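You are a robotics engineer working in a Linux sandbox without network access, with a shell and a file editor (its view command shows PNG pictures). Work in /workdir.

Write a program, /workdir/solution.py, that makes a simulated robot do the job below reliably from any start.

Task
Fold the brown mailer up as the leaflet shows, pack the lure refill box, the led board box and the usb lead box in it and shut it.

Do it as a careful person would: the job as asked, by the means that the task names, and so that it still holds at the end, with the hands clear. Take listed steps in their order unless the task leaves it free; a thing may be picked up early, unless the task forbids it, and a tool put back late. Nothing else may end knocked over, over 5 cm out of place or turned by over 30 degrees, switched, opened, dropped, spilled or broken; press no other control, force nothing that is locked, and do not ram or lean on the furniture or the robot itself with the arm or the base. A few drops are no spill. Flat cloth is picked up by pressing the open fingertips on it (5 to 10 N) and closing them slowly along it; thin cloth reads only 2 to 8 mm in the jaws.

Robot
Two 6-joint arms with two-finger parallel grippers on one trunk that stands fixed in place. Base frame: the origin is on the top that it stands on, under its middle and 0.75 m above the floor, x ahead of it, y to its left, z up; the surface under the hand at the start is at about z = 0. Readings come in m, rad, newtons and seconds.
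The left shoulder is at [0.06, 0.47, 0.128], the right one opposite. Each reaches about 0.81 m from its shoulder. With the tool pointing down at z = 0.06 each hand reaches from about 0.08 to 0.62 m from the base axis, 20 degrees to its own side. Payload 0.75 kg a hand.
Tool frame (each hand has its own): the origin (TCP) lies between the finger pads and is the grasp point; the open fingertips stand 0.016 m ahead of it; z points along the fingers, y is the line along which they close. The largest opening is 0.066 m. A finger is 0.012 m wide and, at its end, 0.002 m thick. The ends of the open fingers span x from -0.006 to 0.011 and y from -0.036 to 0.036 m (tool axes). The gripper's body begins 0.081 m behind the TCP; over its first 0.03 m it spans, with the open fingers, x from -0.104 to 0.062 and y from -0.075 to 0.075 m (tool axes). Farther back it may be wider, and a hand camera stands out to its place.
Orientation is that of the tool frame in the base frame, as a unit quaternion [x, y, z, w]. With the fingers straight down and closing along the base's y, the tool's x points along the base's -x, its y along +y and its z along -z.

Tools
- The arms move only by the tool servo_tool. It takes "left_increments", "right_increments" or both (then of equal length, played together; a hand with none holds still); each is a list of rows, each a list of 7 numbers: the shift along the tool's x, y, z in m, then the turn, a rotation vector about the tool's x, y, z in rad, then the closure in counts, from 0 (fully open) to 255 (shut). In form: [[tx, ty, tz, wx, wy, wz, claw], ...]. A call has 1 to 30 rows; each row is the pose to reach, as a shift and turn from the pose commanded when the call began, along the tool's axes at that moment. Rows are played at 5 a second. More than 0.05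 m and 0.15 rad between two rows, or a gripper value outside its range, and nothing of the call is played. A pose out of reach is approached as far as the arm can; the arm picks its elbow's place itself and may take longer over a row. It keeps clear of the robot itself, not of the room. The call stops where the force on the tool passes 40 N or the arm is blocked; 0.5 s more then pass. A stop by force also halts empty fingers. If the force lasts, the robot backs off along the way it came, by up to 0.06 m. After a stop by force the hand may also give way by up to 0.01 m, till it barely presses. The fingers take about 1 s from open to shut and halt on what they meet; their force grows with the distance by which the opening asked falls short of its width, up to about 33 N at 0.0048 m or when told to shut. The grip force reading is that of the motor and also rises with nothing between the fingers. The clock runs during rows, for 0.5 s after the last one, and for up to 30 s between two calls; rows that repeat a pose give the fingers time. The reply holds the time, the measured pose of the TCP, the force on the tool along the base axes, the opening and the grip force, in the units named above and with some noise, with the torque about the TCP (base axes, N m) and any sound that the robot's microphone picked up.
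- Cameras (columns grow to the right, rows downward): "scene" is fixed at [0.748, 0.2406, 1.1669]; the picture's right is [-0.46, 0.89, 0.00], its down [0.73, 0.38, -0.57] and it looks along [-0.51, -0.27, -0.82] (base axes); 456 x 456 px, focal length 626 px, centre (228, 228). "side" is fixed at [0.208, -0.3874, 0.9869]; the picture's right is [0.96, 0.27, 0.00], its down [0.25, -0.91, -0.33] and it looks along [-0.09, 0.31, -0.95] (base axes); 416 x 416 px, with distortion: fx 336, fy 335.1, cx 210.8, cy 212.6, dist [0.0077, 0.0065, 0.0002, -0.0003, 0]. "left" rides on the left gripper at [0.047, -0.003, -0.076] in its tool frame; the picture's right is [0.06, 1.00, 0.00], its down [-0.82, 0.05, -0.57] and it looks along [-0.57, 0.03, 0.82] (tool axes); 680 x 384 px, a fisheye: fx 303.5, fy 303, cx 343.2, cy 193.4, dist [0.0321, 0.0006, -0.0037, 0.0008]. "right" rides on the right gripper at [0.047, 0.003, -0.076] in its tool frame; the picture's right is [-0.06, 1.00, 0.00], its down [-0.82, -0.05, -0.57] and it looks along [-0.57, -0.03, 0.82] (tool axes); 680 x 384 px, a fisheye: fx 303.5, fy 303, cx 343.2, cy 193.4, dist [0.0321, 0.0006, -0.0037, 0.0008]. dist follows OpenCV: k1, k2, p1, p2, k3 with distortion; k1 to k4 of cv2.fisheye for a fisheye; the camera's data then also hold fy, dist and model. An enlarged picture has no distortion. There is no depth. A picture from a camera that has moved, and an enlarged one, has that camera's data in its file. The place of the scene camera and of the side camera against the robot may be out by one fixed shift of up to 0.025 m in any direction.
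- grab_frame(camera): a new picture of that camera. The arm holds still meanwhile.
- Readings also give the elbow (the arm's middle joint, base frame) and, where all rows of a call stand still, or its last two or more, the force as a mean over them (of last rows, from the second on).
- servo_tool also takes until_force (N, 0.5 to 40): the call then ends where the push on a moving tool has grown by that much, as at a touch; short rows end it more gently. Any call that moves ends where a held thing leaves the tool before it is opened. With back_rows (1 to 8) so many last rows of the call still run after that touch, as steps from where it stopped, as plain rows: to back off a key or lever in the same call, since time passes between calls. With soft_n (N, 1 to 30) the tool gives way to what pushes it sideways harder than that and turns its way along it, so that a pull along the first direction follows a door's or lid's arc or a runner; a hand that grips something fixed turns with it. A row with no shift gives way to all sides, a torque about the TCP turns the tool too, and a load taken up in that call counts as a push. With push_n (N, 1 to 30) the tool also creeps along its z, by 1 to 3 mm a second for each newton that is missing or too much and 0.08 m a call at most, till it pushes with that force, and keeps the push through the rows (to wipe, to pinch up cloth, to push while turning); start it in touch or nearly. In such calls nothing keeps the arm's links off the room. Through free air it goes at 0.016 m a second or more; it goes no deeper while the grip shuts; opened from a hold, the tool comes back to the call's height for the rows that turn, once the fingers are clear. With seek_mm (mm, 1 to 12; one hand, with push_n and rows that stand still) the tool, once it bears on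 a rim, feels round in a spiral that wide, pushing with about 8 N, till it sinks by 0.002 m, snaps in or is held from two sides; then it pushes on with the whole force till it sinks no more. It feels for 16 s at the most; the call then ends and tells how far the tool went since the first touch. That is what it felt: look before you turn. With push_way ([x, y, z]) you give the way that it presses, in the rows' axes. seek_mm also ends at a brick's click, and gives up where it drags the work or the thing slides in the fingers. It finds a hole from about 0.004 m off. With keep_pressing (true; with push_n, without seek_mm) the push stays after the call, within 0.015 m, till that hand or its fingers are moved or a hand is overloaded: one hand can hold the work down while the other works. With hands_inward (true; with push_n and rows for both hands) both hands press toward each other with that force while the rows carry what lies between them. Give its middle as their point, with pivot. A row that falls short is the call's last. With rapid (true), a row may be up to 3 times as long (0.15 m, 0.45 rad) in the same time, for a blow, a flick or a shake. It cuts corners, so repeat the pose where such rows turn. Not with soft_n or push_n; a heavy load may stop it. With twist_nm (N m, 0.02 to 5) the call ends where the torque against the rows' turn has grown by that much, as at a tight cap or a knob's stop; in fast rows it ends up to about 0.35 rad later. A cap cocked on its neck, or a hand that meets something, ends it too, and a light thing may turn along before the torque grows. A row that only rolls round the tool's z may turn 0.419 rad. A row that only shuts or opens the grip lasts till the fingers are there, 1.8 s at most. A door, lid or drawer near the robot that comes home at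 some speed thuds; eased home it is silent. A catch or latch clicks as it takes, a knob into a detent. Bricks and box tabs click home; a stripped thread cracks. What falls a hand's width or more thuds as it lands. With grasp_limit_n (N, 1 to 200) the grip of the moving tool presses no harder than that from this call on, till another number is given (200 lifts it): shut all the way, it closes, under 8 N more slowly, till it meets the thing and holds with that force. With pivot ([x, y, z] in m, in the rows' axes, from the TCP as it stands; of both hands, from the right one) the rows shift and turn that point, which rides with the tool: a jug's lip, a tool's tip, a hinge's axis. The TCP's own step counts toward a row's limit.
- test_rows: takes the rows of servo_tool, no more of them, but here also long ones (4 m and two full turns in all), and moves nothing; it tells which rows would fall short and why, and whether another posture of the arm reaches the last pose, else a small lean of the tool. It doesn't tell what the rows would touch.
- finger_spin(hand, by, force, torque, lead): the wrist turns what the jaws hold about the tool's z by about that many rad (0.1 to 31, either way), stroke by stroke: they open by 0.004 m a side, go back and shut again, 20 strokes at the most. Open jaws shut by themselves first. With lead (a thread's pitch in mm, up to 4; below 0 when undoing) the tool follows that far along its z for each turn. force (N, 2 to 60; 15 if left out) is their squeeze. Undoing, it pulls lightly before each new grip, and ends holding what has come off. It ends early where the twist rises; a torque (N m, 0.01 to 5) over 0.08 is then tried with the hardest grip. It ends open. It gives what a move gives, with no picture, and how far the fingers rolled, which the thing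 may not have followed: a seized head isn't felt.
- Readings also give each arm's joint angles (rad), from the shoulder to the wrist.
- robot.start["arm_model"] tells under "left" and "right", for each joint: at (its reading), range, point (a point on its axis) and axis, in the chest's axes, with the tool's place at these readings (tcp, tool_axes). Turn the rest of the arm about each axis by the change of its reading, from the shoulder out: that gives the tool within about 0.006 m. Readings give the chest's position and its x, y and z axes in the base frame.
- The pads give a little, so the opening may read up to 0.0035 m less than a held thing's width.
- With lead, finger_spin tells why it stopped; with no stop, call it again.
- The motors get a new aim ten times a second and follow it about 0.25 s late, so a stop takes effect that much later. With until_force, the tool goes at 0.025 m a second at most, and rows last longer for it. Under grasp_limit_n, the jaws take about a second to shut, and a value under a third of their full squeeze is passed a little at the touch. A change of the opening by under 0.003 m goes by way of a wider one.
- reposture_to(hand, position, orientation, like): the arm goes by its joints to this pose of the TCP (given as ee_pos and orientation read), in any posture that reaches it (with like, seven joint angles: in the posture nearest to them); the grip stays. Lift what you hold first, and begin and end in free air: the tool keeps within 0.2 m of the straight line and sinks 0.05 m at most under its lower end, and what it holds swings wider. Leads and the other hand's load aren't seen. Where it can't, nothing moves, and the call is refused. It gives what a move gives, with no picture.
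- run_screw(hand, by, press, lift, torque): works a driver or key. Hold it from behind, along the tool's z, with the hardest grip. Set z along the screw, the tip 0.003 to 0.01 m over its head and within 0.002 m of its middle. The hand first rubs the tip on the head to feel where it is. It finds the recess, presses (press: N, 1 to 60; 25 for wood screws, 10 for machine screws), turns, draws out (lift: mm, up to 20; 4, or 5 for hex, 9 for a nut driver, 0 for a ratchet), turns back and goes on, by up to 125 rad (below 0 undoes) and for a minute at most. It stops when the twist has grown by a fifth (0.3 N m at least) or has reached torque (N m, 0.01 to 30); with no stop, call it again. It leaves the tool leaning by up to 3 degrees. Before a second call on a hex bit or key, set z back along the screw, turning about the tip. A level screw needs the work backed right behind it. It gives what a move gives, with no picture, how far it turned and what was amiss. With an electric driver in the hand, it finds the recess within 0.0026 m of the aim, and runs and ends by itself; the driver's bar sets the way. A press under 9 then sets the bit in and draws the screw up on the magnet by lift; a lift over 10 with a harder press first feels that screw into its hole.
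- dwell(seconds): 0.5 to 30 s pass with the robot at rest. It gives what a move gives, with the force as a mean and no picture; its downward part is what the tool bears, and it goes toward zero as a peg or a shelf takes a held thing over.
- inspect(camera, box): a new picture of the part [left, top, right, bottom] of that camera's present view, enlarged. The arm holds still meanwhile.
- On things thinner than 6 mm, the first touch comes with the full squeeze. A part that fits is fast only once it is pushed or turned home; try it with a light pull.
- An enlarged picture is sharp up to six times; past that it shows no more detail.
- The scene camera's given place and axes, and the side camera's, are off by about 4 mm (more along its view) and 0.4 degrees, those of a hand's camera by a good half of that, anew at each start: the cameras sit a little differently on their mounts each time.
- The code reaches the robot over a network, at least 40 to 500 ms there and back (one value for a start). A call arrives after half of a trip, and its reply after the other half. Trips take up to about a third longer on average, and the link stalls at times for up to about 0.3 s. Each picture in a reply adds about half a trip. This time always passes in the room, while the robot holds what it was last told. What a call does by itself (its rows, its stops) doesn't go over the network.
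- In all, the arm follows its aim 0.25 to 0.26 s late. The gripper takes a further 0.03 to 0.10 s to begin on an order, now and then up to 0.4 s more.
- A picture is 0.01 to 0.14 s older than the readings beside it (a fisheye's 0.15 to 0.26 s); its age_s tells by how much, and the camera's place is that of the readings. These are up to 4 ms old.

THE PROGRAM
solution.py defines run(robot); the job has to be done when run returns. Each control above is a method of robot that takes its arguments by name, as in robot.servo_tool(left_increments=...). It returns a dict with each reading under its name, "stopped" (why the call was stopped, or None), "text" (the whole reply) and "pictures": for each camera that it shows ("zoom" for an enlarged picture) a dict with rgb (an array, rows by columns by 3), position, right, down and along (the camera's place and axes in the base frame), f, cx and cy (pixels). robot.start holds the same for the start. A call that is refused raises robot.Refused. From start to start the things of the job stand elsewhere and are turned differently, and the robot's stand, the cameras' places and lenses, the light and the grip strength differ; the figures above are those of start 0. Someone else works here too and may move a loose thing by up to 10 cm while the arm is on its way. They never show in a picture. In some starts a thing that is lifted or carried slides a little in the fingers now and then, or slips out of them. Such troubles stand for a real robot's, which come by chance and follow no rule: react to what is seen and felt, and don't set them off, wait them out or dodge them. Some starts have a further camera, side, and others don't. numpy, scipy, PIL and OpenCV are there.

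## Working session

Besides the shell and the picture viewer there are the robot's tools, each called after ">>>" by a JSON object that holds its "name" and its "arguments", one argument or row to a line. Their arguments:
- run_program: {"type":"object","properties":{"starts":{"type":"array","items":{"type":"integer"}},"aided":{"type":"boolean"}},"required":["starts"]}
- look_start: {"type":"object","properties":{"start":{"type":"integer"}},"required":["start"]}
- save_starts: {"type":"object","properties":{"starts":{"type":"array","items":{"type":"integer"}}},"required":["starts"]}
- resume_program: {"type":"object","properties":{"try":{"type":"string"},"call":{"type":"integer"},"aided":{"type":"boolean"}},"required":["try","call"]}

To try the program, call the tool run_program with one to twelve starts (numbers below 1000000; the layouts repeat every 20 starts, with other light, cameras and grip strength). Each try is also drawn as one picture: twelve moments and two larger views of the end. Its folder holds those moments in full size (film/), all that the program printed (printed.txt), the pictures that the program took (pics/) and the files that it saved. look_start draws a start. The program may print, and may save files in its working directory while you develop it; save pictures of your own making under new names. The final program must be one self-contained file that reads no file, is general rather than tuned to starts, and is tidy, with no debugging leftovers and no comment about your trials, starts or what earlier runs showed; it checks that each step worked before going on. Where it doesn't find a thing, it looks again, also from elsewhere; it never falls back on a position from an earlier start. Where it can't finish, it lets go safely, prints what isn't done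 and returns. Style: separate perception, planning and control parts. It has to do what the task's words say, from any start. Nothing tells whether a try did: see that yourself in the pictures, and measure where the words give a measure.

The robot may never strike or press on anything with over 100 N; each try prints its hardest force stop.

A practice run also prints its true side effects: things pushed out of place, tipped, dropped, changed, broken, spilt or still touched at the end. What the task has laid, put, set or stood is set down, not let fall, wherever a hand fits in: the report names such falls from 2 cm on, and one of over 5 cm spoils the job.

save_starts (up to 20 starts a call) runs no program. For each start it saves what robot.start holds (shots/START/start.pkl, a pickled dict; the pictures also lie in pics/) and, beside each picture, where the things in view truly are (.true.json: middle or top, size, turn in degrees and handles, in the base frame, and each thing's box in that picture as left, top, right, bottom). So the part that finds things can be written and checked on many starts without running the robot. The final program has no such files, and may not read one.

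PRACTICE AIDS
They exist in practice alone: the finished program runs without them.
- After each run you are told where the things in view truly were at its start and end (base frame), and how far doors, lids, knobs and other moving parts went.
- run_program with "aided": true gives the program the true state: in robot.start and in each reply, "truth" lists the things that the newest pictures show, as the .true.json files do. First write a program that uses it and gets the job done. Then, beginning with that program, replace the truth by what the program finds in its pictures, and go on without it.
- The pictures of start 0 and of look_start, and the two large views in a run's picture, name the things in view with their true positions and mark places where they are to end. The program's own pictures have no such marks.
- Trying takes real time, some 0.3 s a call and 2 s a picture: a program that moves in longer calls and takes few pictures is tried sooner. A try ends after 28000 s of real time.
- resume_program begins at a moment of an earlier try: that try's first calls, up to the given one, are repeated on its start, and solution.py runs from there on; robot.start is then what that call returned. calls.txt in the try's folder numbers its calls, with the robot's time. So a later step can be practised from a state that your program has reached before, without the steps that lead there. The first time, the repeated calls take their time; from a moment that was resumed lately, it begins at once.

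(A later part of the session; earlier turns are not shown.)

```bash
cd /workdir; cat src/h_job.py exp.py mock.py
```

```text
# ======================================================================================
# The job
# ======================================================================================

COMFORTABLE = 2.0


class Job(Bench):
    """Plans each move, plays it, and looks whether it worked."""

    def prepare(self, moves):
        """One of the moves and a plan for it; where all are awkward or impossible, the mailer is slid first."""
        for slid in range(6):
            best, steps = None, []
            for move in moves:
                steps.append(move.step(self.shape))
                plan = steps[-1].choose(self.chains, self.room, self.mailer.place)
                if plan and plan.cost < COMFORTABLE + 0.5 * slid:
                    return move, plan
                if plan and (best is None or plan.cost < best[1].cost):
                    best = move, plan
            if slid == 5:
                break
            slides = Slides(self.shape, self.mailer.place, self.chains, self.room)
            way = next(filter(None, (slides.toward(step, best[1].cost - 0.4 if best else np.inf) for step in steps)), None)
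            if way is None:
                break
            self.slide(*way)
        if best is None:
            raise Trouble(f"the arms cannot get at the mailer to {' '.join(map(str, moves[0].name))}")
        return best

    def hover(self, *choices):
        """Bring the hands to where their strokes begin and look; tells whether the mailer is still as planned for."""
        planned = self.mailer
        goals = {choice.side: (choice.joints[0], choice.strokes.openings[0]) for choice in choices}
        self.park(*(SHOULDERS.keys() - goals.keys()))
        if not self.travel(goals, (25,)):
            self.park(*goals)
            if not self.travel(goals):
                self.observe()
                return False
        if not self.glance(goals) and not self.glance([*goals, *self.fixed]):
            self.observe()
            if planned.offset(self.mailer) > 12 or not self.travel(goals):
                return False
        return planned.offset(self.mailer) < 12

    def play(self, choice, *legs, stride=9.0, **options):
        keys = choice.keys(self.mailer.place, *legs)
        return not keys or self.driver.follow(choice.side, keys, stride, **options)

    def take(self, choice):
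        """From hovering to the first touch and the grip; a pinch has to feel the card."""
        arm = self.arms[choice.side]
        return (self.play(choice, "hover", "near", hold=1) and self.play(choice, "set")
                and self.play(choice, "grip", hold=1, grasp_limit_n=choice.strokes.grip[0])
                and (arm.grip != CARD or 0.3 < arm.opening < 8))

    def let_go(self, choice):
        self.play(choice, "back", "open", "leave")

    def slide(self, grip, places):
        """Take hold of the mailer and slide it through the places."""
        if not self.hover(grip):
            return
        arm = self.arms[grip.side]
        if self.take(grip):
            keys = [grip.keys(pose(p=Z) @ place, "grip")[0] for place in places]
            self.driver.follow(grip.side, keys, 16)
            reached = places[np.argmin([np.abs(difference(key.tool, arm.tool)) @ vec(1, 1, 1, 100, 100, 100) for key in keys])]
            self.mailer = self.mailer.moved(reached)
            self.seen = self.seen.moved(blend(reached, places[0], 0.4 * arm.push.any()))
        self.let_go(grip)
        self.check([grip.side], "front")

    def check(self, sides, crease):
        if not self.glance([*sides, "scene"], crease):
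            self.observe(crease)

    def stroke(self, work, hold):
        """Play a stroke, with the other hand holding the mailer if need be; tells whether nothing stopped it."""
        strokes = work.strokes
        if hold and not self.take(hold):
            return False
        taken = (not hold or self.play(hold, "rock", stride=6, hold=2)) and self.take(work)
        held = not hold or self.play(hold, "down", stride=6)
        if not (taken and held and self.play(work, "fold", hold=2, grasp_limit_n=strokes.grip[1])):
            return False
        if work.keys(self.mailer.place, "finish"):
            self.let_go(hold)
            self.mailer, hold = Mailer(self.mailer.place, strokes.shape_after("fold").folds), self.park(hold.side)
            if not self.play(work, "finish", stride=6, hold=4):
                return False
        if strokes.wait:
            self.robot.dwell(seconds=strokes.wait)
        self.let_go(work)
        if hold:
            self.let_go(hold)
        return True

    def carry_out(self, moves):
        """Make one of the moves and measure what came of it; gives the move."""
        for _ in range(4):
            move, (_, work, hold) = self.prepare(moves)
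            choices = [work] if hold is None else [hold, work]
            if not self.hover(*choices):
                continue
            if not self.stroke(work, hold):
                for choice in choices[::-1]:
                    self.back_off(choice.side, min(self.arms[choice.side].opening + 10, OPEN))
            self.mailer = Mailer(self.mailer.place, work.strokes.shape_after("leave").folds)
            self.check([choice.side for choice in choices], move.crease)
            return move
        raise Trouble("the hands cannot get to the mailer")

    def work_off(self, due):
        """Make moves till none is due."""
        tries = Counter()
        while moves := due(self.shape, tries):
            if tries[moves[0].name] >= 9:
                raise Trouble(f"it does not work to {' '.join(map(str, moves[0].name))}")
            tries[self.carry_out(moves).name] += 1
from harness import *
def notes(c): w=c.strokes.ways; return c.side[0].upper()+':'+','.join(f'{n[:3]}={w[n][c.index]:g}' for n in w.dtype.names)
def _gs(v):
    d=dict(v.__dict__); d['rgb']=d['rgb'].astype(np.uint8)
    for k in('light','brown','green'): d.pop(k,None)
    return d
def _ss(v,d):
    v.__dict__.update(d); v.rgb=v.rgb.astype(np.float32); s=cv2.GaussianBlur(v.rgb,(0,0),0.8)+8
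    v.light=np.log(s.mean(2)); v.brown=np.log(s[...,0]/s[...,2]); v.green=np.log(s[...,1]/np.sqrt(s[...,0]*s[...,2]))
View.__getstate__=_gs; View.__setstate__=_ss
def _gr(r): d=dict(r.__dict__); d.pop('fields',None); return d
Room.__getstate__=_gr
_measure=dev.measure; LAST={}
def spy_measure(V,m,s0):
    s=_measure(V,m,s0); LAST.update(V=V,m=m,s0=s0,s=s); return s
dev.measure=spy_measure
def believed(m): return ' '.join(f'{short(tname(c))}={np.degrees(a):.0f}' for c,a in m.folds.items() if a)
class Dev(Job):
    loud={'fold','finish','grip','rock','down'}; snaps=False
    def report(b,tag,m0,creases=()):
        tr=b.robot.truth; n=b.robot.n; s=LAST['s']
        pickle.dump((LAST['V'],LAST['m'],LAST['s0'],s.mailer,dict(tr)),open(f'o{n}.pkl','wb'))
        bad=[f"{short(tname(c))}={np.degrees(s.mailer.folds[c]):.0f}/{tr[tname(c)]['now']:.0f}" for c in CREASES if tr.get(tname(c),{}).get('n',0)>n-len(LAST['V']) and abs(np.degrees(s.mailer.folds[c])-tr[tname(c)]['now'])>4]
        log(f'  [{n}] {tag} sh{s.share:.2f} mv',xyt(inverse(m0.place)@s.mailer.place),*(['BAD',*bad] if bad else []),*[f'{short(tname(c))}~{d:.0f}' for c,d in s.doubts.items() if d>12 or c in creases])
    def observe(b,*names):
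        m=b.mailer
        try: Job.observe(b,*names)
        finally: b.report('seen',m,names)
    def glance(b,src,*names):
        m=b.mailer; s=Job.glance(b,src,*names); b.report('glance'+'' if s else 'NO',m,names); return s
    def prepare(b,moves):
        t=time.process_time(); mv,p=Job.prepare(b,moves)
        log(' plan',mv.name,round(p.cost,2),*[notes(c) for c in p[1:] if c],f'{time.process_time()-t:.0f}s'); return mv,p
    def slide(b,grip,places):
        log(' slide',notes(grip),xyt(places[0]),'->',xyt(places[-1]),len(places)); Job.slide(b,grip,places)
    def travel(b,goals,*a):
        r=Job.travel(b,goals,*a)
        if not r: log('  no travel',list(goals),a)
        return r
    def play(b,c,*legs,**o):
        n=b.robot.n; r=Job.play(b,c,*legs,**o)
        if b.robot.n==n: return r
        if not r or set(legs)&b.loud: show(b,c.side,'+'.join(legs)+('' if r else ' STOPPED'))
        if {'fold','finish'}&set(legs) and b.snaps: b.snap()
        return r
    def snap(b,cam='scene'):
        v=b.shoot(cam,apply(b.mailer.place,[(x,y,z) for x in(-150,150) for y in(-80,80) for z in (0,120)])); cv2.imwrite(f'f{b.robot.n}.png',v.rgb[:,:,::-1].astype(np.uint8)); log('    snap',b.robot.n,b.robot.angles())
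    def carry_out(b,moves):
        mv=Job.carry_out(b,moves); b.done=getattr(b,'done',[])+[mv.name]; mark(b,believed(b.mailer))
        if b.done.count(mv.name)>=b.patience.get(mv.name,b.patience.get(mv.name[0],4)): b.stuck=mv.name
        return mv
    patience={('lift','front'):6,'roll':2}; stuck=None
    def work_off(b,due):
        def d(shape,tries):
            m=due(shape,tries)
            if m and m[0].name==b.stuck: raise Trouble('dev: stuck')
            return m
        return Job.work_off(b,d)
    def search(b,views,finder,what):
        def f(V):
            t=time.process_time(); r=finder(V); log('  find',what,len(V),round(r.score,2),xyt(r.place),f'{time.process_time()-t:.0f}s'); return r
        return Job.search(b,views,f,what)
    def key(b): return '/workdir/my/cal/%s.pkl'%'_'.join(f'{v:.0f}' for v in b.firsts['scene'].read_pose[:3,3])
    def store(b): pickle.dump((b.calibration,b.room,b.mailer,{s:(a.bias,a.friction) for s,a in b.arms.items()}),open(b.key(),'wb'))
    def survey(b):
        if not os.path.exists(b.key()): Job.survey(b); return b.store()
        for side,arm in b.arms.items(): b.driver.swing(side,[np.append(arm.q[0],RAISED[1:])],OPEN)
        b.calibration,b.room,b.mailer,S=pickle.load(open(b.key(),'rb')); b.seen=b.mailer
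        for s,a in b.arms.items(): a.chain=Chain(s,b.calibration.errors[s]); a.bias,a.friction=S[s]
    def calibrate(b):
        r=Job.calibrate(b); log('  calibrated',r,xyt(b.mailer.place),[b.calibration.count(s) for s in b.calibration.errors]); return r
def resume(robot,run,n): return begin(robot,run,n,Dev)
def guarded(f):
    def run(robot):
        try: f(robot)
        except Exception: log(traceback.format_exc()[-1200:])
    return run
"""offline: plan the whole job on ideal kinematics.  python3 mock.py 0 1 2"""
from exp import *
import exp,harness,sys
exp.log=harness.log=dev.print=log=builtins.print
ROOMS={**pickle.load(open('my/rooms0.pkl','rb')),**pickle.load(open('my/rooms1.pkl','rb'))}
class FakeDriver(Driver):
    def __init__(s,robot):
        Driver.__init__(s,robot); s.t=0
    def play(s,side,rows,free=False,**o):
        a=s.arms[side]; c=a.commands(rows); s.t+=.2*len(c)+.8; a.command=c[-1][1]
        if joint_room(np.array([r.q for r in rows])).min()<-.15: log('   OUT OF RANGE',side)
        a.aim=a.read_q=rows[-1].q; a.grip,a.push,a.squeeze=rows[-1][1:]; a.opening=a.grip; return True
class R:
    n=0
    def __init__(s,k): s.start=pickle.load(open(f'shots/{k}/start.pkl','rb'))
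    def dwell(s,seconds): pass
class Mock(Job):
    def __init__(b,k):
        Job.__init__(b,R(k)); b.driver=FakeDriver(b.robot); b.arms=b.driver.arms; T=truth_of(k); b.T=T
        b.mailer=b.seen=Mailer(tpose(T['brown mailer'])); b.room=Room(b.mailer.place,tpose(T['spares board']) if 'spares board' in T else ROOMS[k][0],ROOMS[k][1],b.first_hands); b.slid=0; b.costs=[]
        for s in SHOULDERS: b.driver.swing(s,[b.parked(s)],OPEN)
    def glance(b,*a): b.seen=b.mailer; b.driver.t+=1; return True
    def observe(b,*a): b.park(*SHOULDERS); b.seen=b.mailer
    def prepare(b,moves):
        t=time.process_time(); mv,p=Job.prepare(b,moves); b.costs.append(round(p.cost,1))
        if V: log(' plan',mv.name,round(p.cost,2),*[notes(c) for c in p[1:] if c],f'{time.process_time()-t:.0f}s t={b.driver.t:.0f}')
        return mv,p
    def slide(b,grip,places):
        b.slid+=1
        if V: log(' slide',notes(grip),xyt(places[0]),'->',xyt(places[-1]),len(places))
        Job.slide(b,grip,places)
    def travel(b,goals,*a):
        t=time.process_time(); r=Job.travel(b,goals,*a)
        if not r and V: log('  no travel',list(goals),a,round(time.process_time()-t))
        return r
V=os.environ.get('V')
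def save(b,f):
    r=b.robot; b.robot=b.driver.robot=None; fs=b.firsts; b.firsts=None; pickle.dump(b.__dict__,open(f,'wb')); b.robot=b.driver.robot=r; b.firsts=fs
def load(k,tag):
    b=Mock(k); r,fs=b.robot,b.firsts; b.__dict__.update(pickle.load(open(f'my/m{k}{tag}.pkl','rb'))); b.robot=b.driver.robot=r; b.firsts=fs; return b
if __name__=='__main__':
  import mock
  for k in map(int,sys.argv[1:]):
    b=mock.Mock(k); t=time.process_time(); r='ok'
    try: b.work_off(wall_moves)
    except Trouble as e: r='TROUBLE '+str(e)+' | '+believed(b.mailer)
    save(b,f'my/m{k}.pkl')
    log(k,r,xyt(b.mailer.place),'slides',b.slid,f'sim {b.driver.t:.0f} cpu {time.process_time()-t:.0f}',*b.costs,flush=True)
```

```bash
cd /workdir; cat harness.py dev.py t5.py ed.py; cat solution.py; ls my | head -80; cat shots/8/pics/000_scene.true.json | head -c 3500
```

```text
"""dev harness: from harness import *; b=begin(robot[,run,n]); mark(b,name)"""
import os
os.environ.setdefault('OMP_NUM_THREADS','1')
from dev import *
import dev,builtins,time,traceback
def log(*a):
    with open('out.txt','a') as f: builtins.print(*a,file=f)
dev.print=log
def short(n): return ''.join(w[0] for w in n.split()).upper()
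def self_heard(r): return {k:v for k,v in r.items() if 'sound' in k or 'hear' in k or 'micro' in k}
class Spy:
    def __init__(s,robot,n=0):
        s.robot=robot; s.start=robot.start; s.Refused=robot.Refused; s.n=n; s.truth={}; s.see(robot.start); s.t=robot.start.get('time',0); s.verbose=True
    def see(s,r):
        for t in s.truth.values(): t['old']=True
        for t in r.get('truth',[]): s.truth[t['name'].replace('brown mailer ','')]=dict(t,n=s.n)
    def __getattr__(s,name):
        def f(**k):
            s.n+=1; r=s.last=getattr(s.robot,name)(**k); s.see(r); s.t=r.get('time',s.t)
            if name in('servo_tool','dwell'):
                ex=[l for l in r['text'].split('\n') if not l.startswith(('time','left_','right_','chest','left joints','right joints','stops so far'))]
                if self_heard(r): log('   HEARD',s.n,self_heard(r))
                if ex: log('   TEXT',s.n,[e[:170] for e in ex])
            return r
        return f
    def angles(s):
        if 'brown mailer' not in s.truth: return ''
        m=s.truth['brown mailer']
        return '| '+' '.join(f"{short(n)}={t['now']:.0f}{'?' if t.get('n',0)<s.n-3 else ''}" for n,t in sorted(s.truth.items()) if 'now' in t and abs(t['now'])>1.5)+f" | {[round(1000*c) for c in m['centre']]} {m['yaw']:.0f} t{m['tilt']}"
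def mark(b,name):
    r=b.robot; b.robot=b.driver.robot=None
    os.makedirs('st',exist_ok=True); pickle.dump((b,r.truth),open(f'st/{r.n}.pkl','wb')); b.robot=b.driver.robot=r
    log(f'== {name} call {r.n} t={r.t:.0f} cpu={time.process_time():.0f}',r.angles())
def begin(robot,run=None,n=0,cls=None):
    r=Spy(robot,n)
    if run is None: return (cls or Bench)(r)
    b,tr=pickle.load(open(glob.glob(f'/workdir/runs/{run}*/st/{n}.pkl')[0],'rb')); r.truth={**tr,**r.truth}
    b.robot=b.driver.robot=r
    if cls: b.__class__=cls
    return b
def keep(b,v,name,m=None,k=1):
    cv2.imwrite(name+'.png',overlay(v,m,k) if m else v.rgb[:,:,::-1].astype(np.uint8)); pickle.dump((v,b.mailer,dict(b.robot.truth)),open(name+'.pkl','wb'))
def snap(b,name,cam='scene',at=(0,20,40),r=190):
    v=b.shoot(cam,apply(b.mailer.place,at),r); keep(b,v,name); return v
def show(b,side,tag='',finger=0):
    a=b.arms[side]; M=b.mailer.place; T=a.tool
    log(f'[{b.robot.n}] {tag} {side[0]} tip',apply(inverse(M)@T,(0,finger*a.opening/2,TIP)).round(1),'err',(M[:3,:3].T@(T[:3,3]-a.chain.tool(a.wanted)[:3,3])).round(1),'F',(M[:3,:3].T@a.force).round(0),'op',round(a.opening,1))
def plan(b,strokes,holds=None):
    t=time.process_time(); strokes=list(strokes); holds=list(holds) if holds else None
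    r=choose(strokes,holds,b.chains,b.room,b.mailer.place)
    if r is None: log('NO PLAN',[len(reachable(strokes,c,b.mailer.place)) for c in b.chains.values()],sum(bool(s.sound) for s in strokes)); raise Trouble('no plan')
    for c in r:
        if c: log('  plan',c.side,round(c.cost,2),c.stroke.notes,round(time.process_time()-t,1))
    return r
def stepwise(b,c,cuts,tag='',finger=0,stride=10.):
    keys=c.stroke.placed(b.mailer.place); b.travel(c.side,c.joints[0],keys[0].opening); i=1
    for j in list(cuts)+[len(keys)]:
        ok=b.driver.follow(c.side,keys[i:j],stride); show(b,c.side,f'{tag}{j-1}',finger); i=j
        if not ok: return False
    return True
LONG={'front':'front wall','back':'back wall','lid':'lid','tuck':'tuck flap','front ear':'front ear','back ear':'back ear','wing':'lid wing','outer':'outer wall','top':'wall top','inner':'inner wall'}
def tname(n): return LONG[n] if isinstance(n,str) else ('left ','right ')[n[1]>0]+LONG[n[0]]
def true_folds(b):
    for c in b.fixed: b.robot.grab_frame(camera=c)
    b.mailer=b.mailer.folded({n:rad(b.robot.truth[tname(n)]['now']) for n in CREASES if tname(n) in b.robot.truth}); log('  truth',b.robot.angles())
import glob,os,pickle,json,sys
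for _f in sorted(glob.glob('/workdir/src/*.py')): exec(compile(open(_f).read(),_f,'exec'))
np.set_printoptions(precision=2,suppress=True,linewidth=200)
def sheet(ims,out='/workdir/my/g.png',n=2,H=None):
    H=H or max(i.shape[0] for i in ims)
    ims=[cv2.resize(i,(int(i.shape[1]*H/i.shape[0]),H),interpolation=cv2.INTER_AREA) if i.shape[0]!=H else i for i in ims]
    rows=[np.hstack(ims[i:i+n]) for i in range(0,len(ims),n)]; W=max(r.shape[1] for r in rows)
    cv2.imwrite(out,np.vstack([np.pad(r,((0,0),(0,W-r.shape[1]),(0,0))) for r in rows]))
def overlay(v,m,k=1,text=''):
    im=cv2.resize(v.rgb[:,:,::-1].astype(np.uint8),None,fx=k,fy=k,interpolation=cv2.INTER_CUBIC)
    us=cv2.resize(v.usable,None,fx=k,fy=k,interpolation=cv2.INTER_NEAREST)==0; im[us,0]=np.minimum(im[us,0],195)+60
    for u in outline_in(v,m.frames())[2]: cv2.circle(im,tuple((((u+.5)*k-.5)*8).astype(int)),9,(0,0,255),-1,cv2.LINE_AA,3)
    cv2.putText(im,text,(4,16),0,0.5,(0,255,255),1)
    return im
def truth_of(s):
    D={}
    for c in('scene','side','left','right'):
        T=json.load(open(f'/workdir/shots/{s}/pics/000_{c}.true.json'))
        for t in (T if isinstance(T,list) else T['things']): D[t['name']]=t
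    return D
def tpose(t): return planar(1000*t['centre'][0],1000*t['centre'][1],rad(t['yaw']))
def xyt(T): return vec(T[0,3],T[1,3],np.degrees(heading(T))).round(1)
def wire(im,v,T,pts,col,k=1):
    P=apply(T,pts); P=np.concatenate([np.linspace(a,b,8) for a,b in zip(P,np.roll(P,-1,0))])
    cv2.polylines(im,[(((v.project(P)+.5)*k-.5)*8).clip(-2e4,2e4).astype(np.int32)],True,col,1,cv2.LINE_AA,3)
from mock import *
def why(st,n=6):
  C=Counter()
  for i in range(0,len(st.ways),1+len(st.ways)//150):
    for k,(T,ph) in enumerate(zip(st.tools[i],st.phases)):
        pts,pan=ph.shape.cloud; g=hand_distances(T,ph.opening,pts)
        if ph.touching: g[:4,st.touches[pan]]=np.inf
        lo=hand_lows(T[None],ph.opening)[0]
        if lo[4:].min()<8 or lo.min()<-2.5: C[f'{k}{ph.leg} table']+=1
        for x in {f"{k}{ph.leg} {'ffffPPcm'[j]} {NAMES[pan[g[j].argmin()]]}" for j in range(8) if g[j].min()<st.MARGINS[j]}: C[x]+=1
  print('  why',C.most_common(n))
def sounds(st,n=12):
  I=[i for i in np.argsort(st.costs) if st.sound(i)]; print('  sound',len(I),'of',len(st.ways),st.ways.dtype.names,[tuple(float(v) for v in st.ways[i]) for i in I[:n]])
def diag(b,st):
  P=b.mailer.place; print('  room',st.room_left(b.room,P[None]),end='')
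  for side,c in b.chains.items():
    W=[w for w in st.playable(st.strokes,c,P) if st.strokes.sound(w.index)]; Wf=[w for w in W if b.room.arm_gap(c,w.joints,w.strokes.openings,True).min()>10]
    print('  ',side,'work',len(W),len(Wf),[(float(round(w.cost,2)),notes(w)) for w in Wf[:1]],end=' ')
    if st.holds is not None:
      o=b.chains[OTHER[side]]; H=[h for h in st.playable(st.holds,o,P) if st.hold_clears(h.index)]; print('holds',len(H),end=' ')
      if Wf and H:
        body=Body(c,Wf[0].joints[:st.held],st.strokes.openings[:st.held]); g=[body.gaps(Body(o,h.joints[st.holds.holding],st.holds.openings[st.holds.holding])) for h in H]; i=np.argmax([x.min() for x in g]); print('best',notes(H[i]),g[i].round(0),end='')
  print()
def topview(b,size=420):
    im=np.full((size,size,3),255,np.uint8); k=size/1300
    def px(p): p=np.atleast_2d(p); return np.column_stack([(650-p[:,1])*k,(850-p[:,0])*k]).astype(np.int32)
    cv2.polylines(im,[px(b.room.table.outline)],True,(200,200,200),1)
    for n,T in b.mailer.frames().items(): cv2.polylines(im,[px(apply(T,np.column_stack([PANELS[n].outline,0*PANELS[n].outline[:,0]])))],True,(0,0,255) if n=='front' else (30,90,150),1)
    c=vec((-1,-1,0),(-1,1,0),(1,1,0),(1,-1,0))/2
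    cv2.polylines(im,[px(apply(b.room.board,c*BOARD_SIZE)),px(apply(b.room.leaflet,c*LEAFLET_SIZE))],True,(0,120,0),1)
    for p,r in((SHOULDERS['left'],PLATE_RADIUS),(SHOULDERS['right'],PLATE_RADIUS),(SHOULDERS['left'],BASE_RADIUS),(SHOULDERS['right'],BASE_RADIUS),(0*X,FOOT_RADIUS)): cv2.circle(im,tuple(px(p)[0].tolist()),int(r*k),(0,0,0),1)
    return im
def sub(p,a,b,n=1):
    s=open(p).read(); assert a in s,(p,a); open(p,'w').write(s.replace(a,b) if n==0 else s.replace(a,b,n))
def between(p,a,b,new):
    s=open(p).read(); i=s.index(a); j=s.index(b,i) if b else len(s); open(p,'w').write(s[:i]+new+s[j:])
import sys; sys.path.insert(0,'/workdir')
from exp import *
@guarded
def run(robot):
    b=begin(robot,cls=Dev); b.snaps=True; b.survey(); mark(b,'cal'); b.work_off(wall_moves)
a.png
a.txt
b.png
b.txt
cal
cal016.pkl
g.png
g2.png
g_job_old.py
leaf.png
m0.pkl
m1.pkl
m10.pkl
m11.pkl
m12.pkl
m13.pkl
m14.pkl
m15.pkl
m16.pkl
m17.pkl
m18.pkl
m19.pkl
m2.pkl
m3.pkl
m4.pkl
m5.pkl
m6.pkl
m7.pkl
m8.pkl
m9.pkl
ortho.png
rooms0.pkl
rooms1.pkl
sc_a.png
sc_b.png
sd_a.png
src034
{"time_s": 0.0, "things": [{"name": "brown mailer", "centre": [0.206, -0.016, 0.002], "size": [0.186, 0.113, 0.003], "yaw": -109.0, "tilt": 0, "foot_top_z": [0.0, 0.003], "box": [204, 240, 278, 296]}, {"name": "lure refill box", "centre": [0.133, -0.321, 0.02], "size": [0.075, 0.046, 0.016], "yaw": -94.0, "tilt": 0, "foot_top_z": [0.012, 0.028], "box": [302, 198, 328, 222]}, {"name": "brown mailer inside", "top": [0.21, -0.018, 0.003], "size": [0.142, 0.086], "yaw": -109.0}, {"name": "led board box", "centre": [0.221, -0.322, 0.02], "size": [0.07, 0.05, 0.016], "yaw": -91.0, "tilt": 0, "foot_top_z": [0.012, 0.028], "box": [279, 186, 304, 209]}, {"name": "usb lead box", "centre": [0.309, -0.322, 0.021], "size":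 [0.08, 0.042, 0.017], "yaw": -87.0, "tilt": 0, "foot_top_z": [0.012, 0.029], "box": [256, 174, 280, 197]}, {"name": "spares board", "centre": [0.221, -0.322, 0.006], "size": [0.13, 0.28, 0.012], "yaw": -91.0, "tilt": 0, "foot_top_z": [0.0, 0.012], "box": [244, 169, 340, 234]}, {"name": "brown mailer right lid wing", "centre": [0.338, -0.172, 0.002], "handles": [[0.341, -0.198, 0.002]], "moves": "turns", "axis": [-0.95, 0.32, 0.0], "pivot": [0.343, -0.15, 0.002], "now": 0.0, "shut_open": [90.0, 0.0], "box": [220, 204, 244, 228]}, {"name": "brown mailer right back ear", "centre": [0.251, -0.153, 0.002], "handles": [[0.241, -0.17, 0.002]], "moves": "turns", "axis": [-0.95, 0.32, 0.0], "pivot": [0.261, -0.13, 0.002], "now": 0.0, "shut_open": [90.0, 0.0], "box": [242, 223, 266, 240]}, {"name": "brown mailer right inner wall", "centre": [0.143, -0.2, 0.002], "handles": [[0.136, -0.222, 0.002]], "moves": "turns", "axis": [-0.95, 0.32, 0.0], "pivot": [0.153, -0.171, 0.002], "now": 0.0, "shut_open": [90.0, 0.0], "box": [273, 222, 310, 253]}, {"name": "brown mailer left inner wall", "centre": [0.269, 0.167, 0.002], "handles": [[0.276, 0.189, 0.002]], "moves": "turns", "axis": [0.95, -0.32, 0.0], "pivot": [0.259, 0.138, 0.002], "now": 0.0, "shut_open": [90.0, 0.0], "box": [167, 282, 206, 319]}, {"name": "brown mailer right wall top", "centre": [0.154, -0.168, 0.002], "moves": "turns", "axis": [-0.95, 0.32, 0.0], "pivot": [0.156, -0.164, 0.002], "now": 0.0, "shut_open": [90.0, 0.0], "box": [272, 230, 295, 254]}, {"name": "brown mailer right outer wall", "centre": [0.166, -0.135, 0.002], "moves": "turns", "axis": [-0.95, 0.32, 0.0], "pivot": [0.176, -0.105, 0.002], "now": -0.0, "shut_open": [90.0, 0.0], "box": [255, 230, 295, 265]}, {"name": "brown mailer left wall top", "centre": [0.258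, 0.135, 0.002], "moves": "turns", "axis": [0.95, -0.32, 0.0], "pivot": [0.257, 0.132, 0.002], "now": 0.0, "shut_open": [90.0, 0.0], "box": [185, 281, 208, 308]}, {"name": "brown mailer lid", "centre": [0.371, -0.073, 0.002], "moves": "turns", "axis": [-0.32, -0.95, 0.0], "pivot": [0.319, -0.055, 0.002], "now": -0.0, "shut_open": [90.0, 0.0], "box": [175, 207, 239, 254]}, {"name": "brown mailer tuck flap", "centre": [0.449, -0.099, 0.002], "handles": [[0.468, -0.106, 0.002]], "moves": "turns", "axis": [-0.32, -0.95, 0.0], "pivot": [0.423, -0.09, 0.002], "now": -0.0, "shut_open": [90.0, 0.0], "box": [169, 199, 217, 230]}, {"name": "brown mailer back wall", "centre": [0.29, -0.045, 0.002], "moves": "turns", "axis": [-0.32, -0.95, 0.0], "pivot": [0.26, -0.035, 0.002], "now": -0.0, "shut_open": [90.0, 0.0], "box": [193, 228, 254, 269]}]}
```

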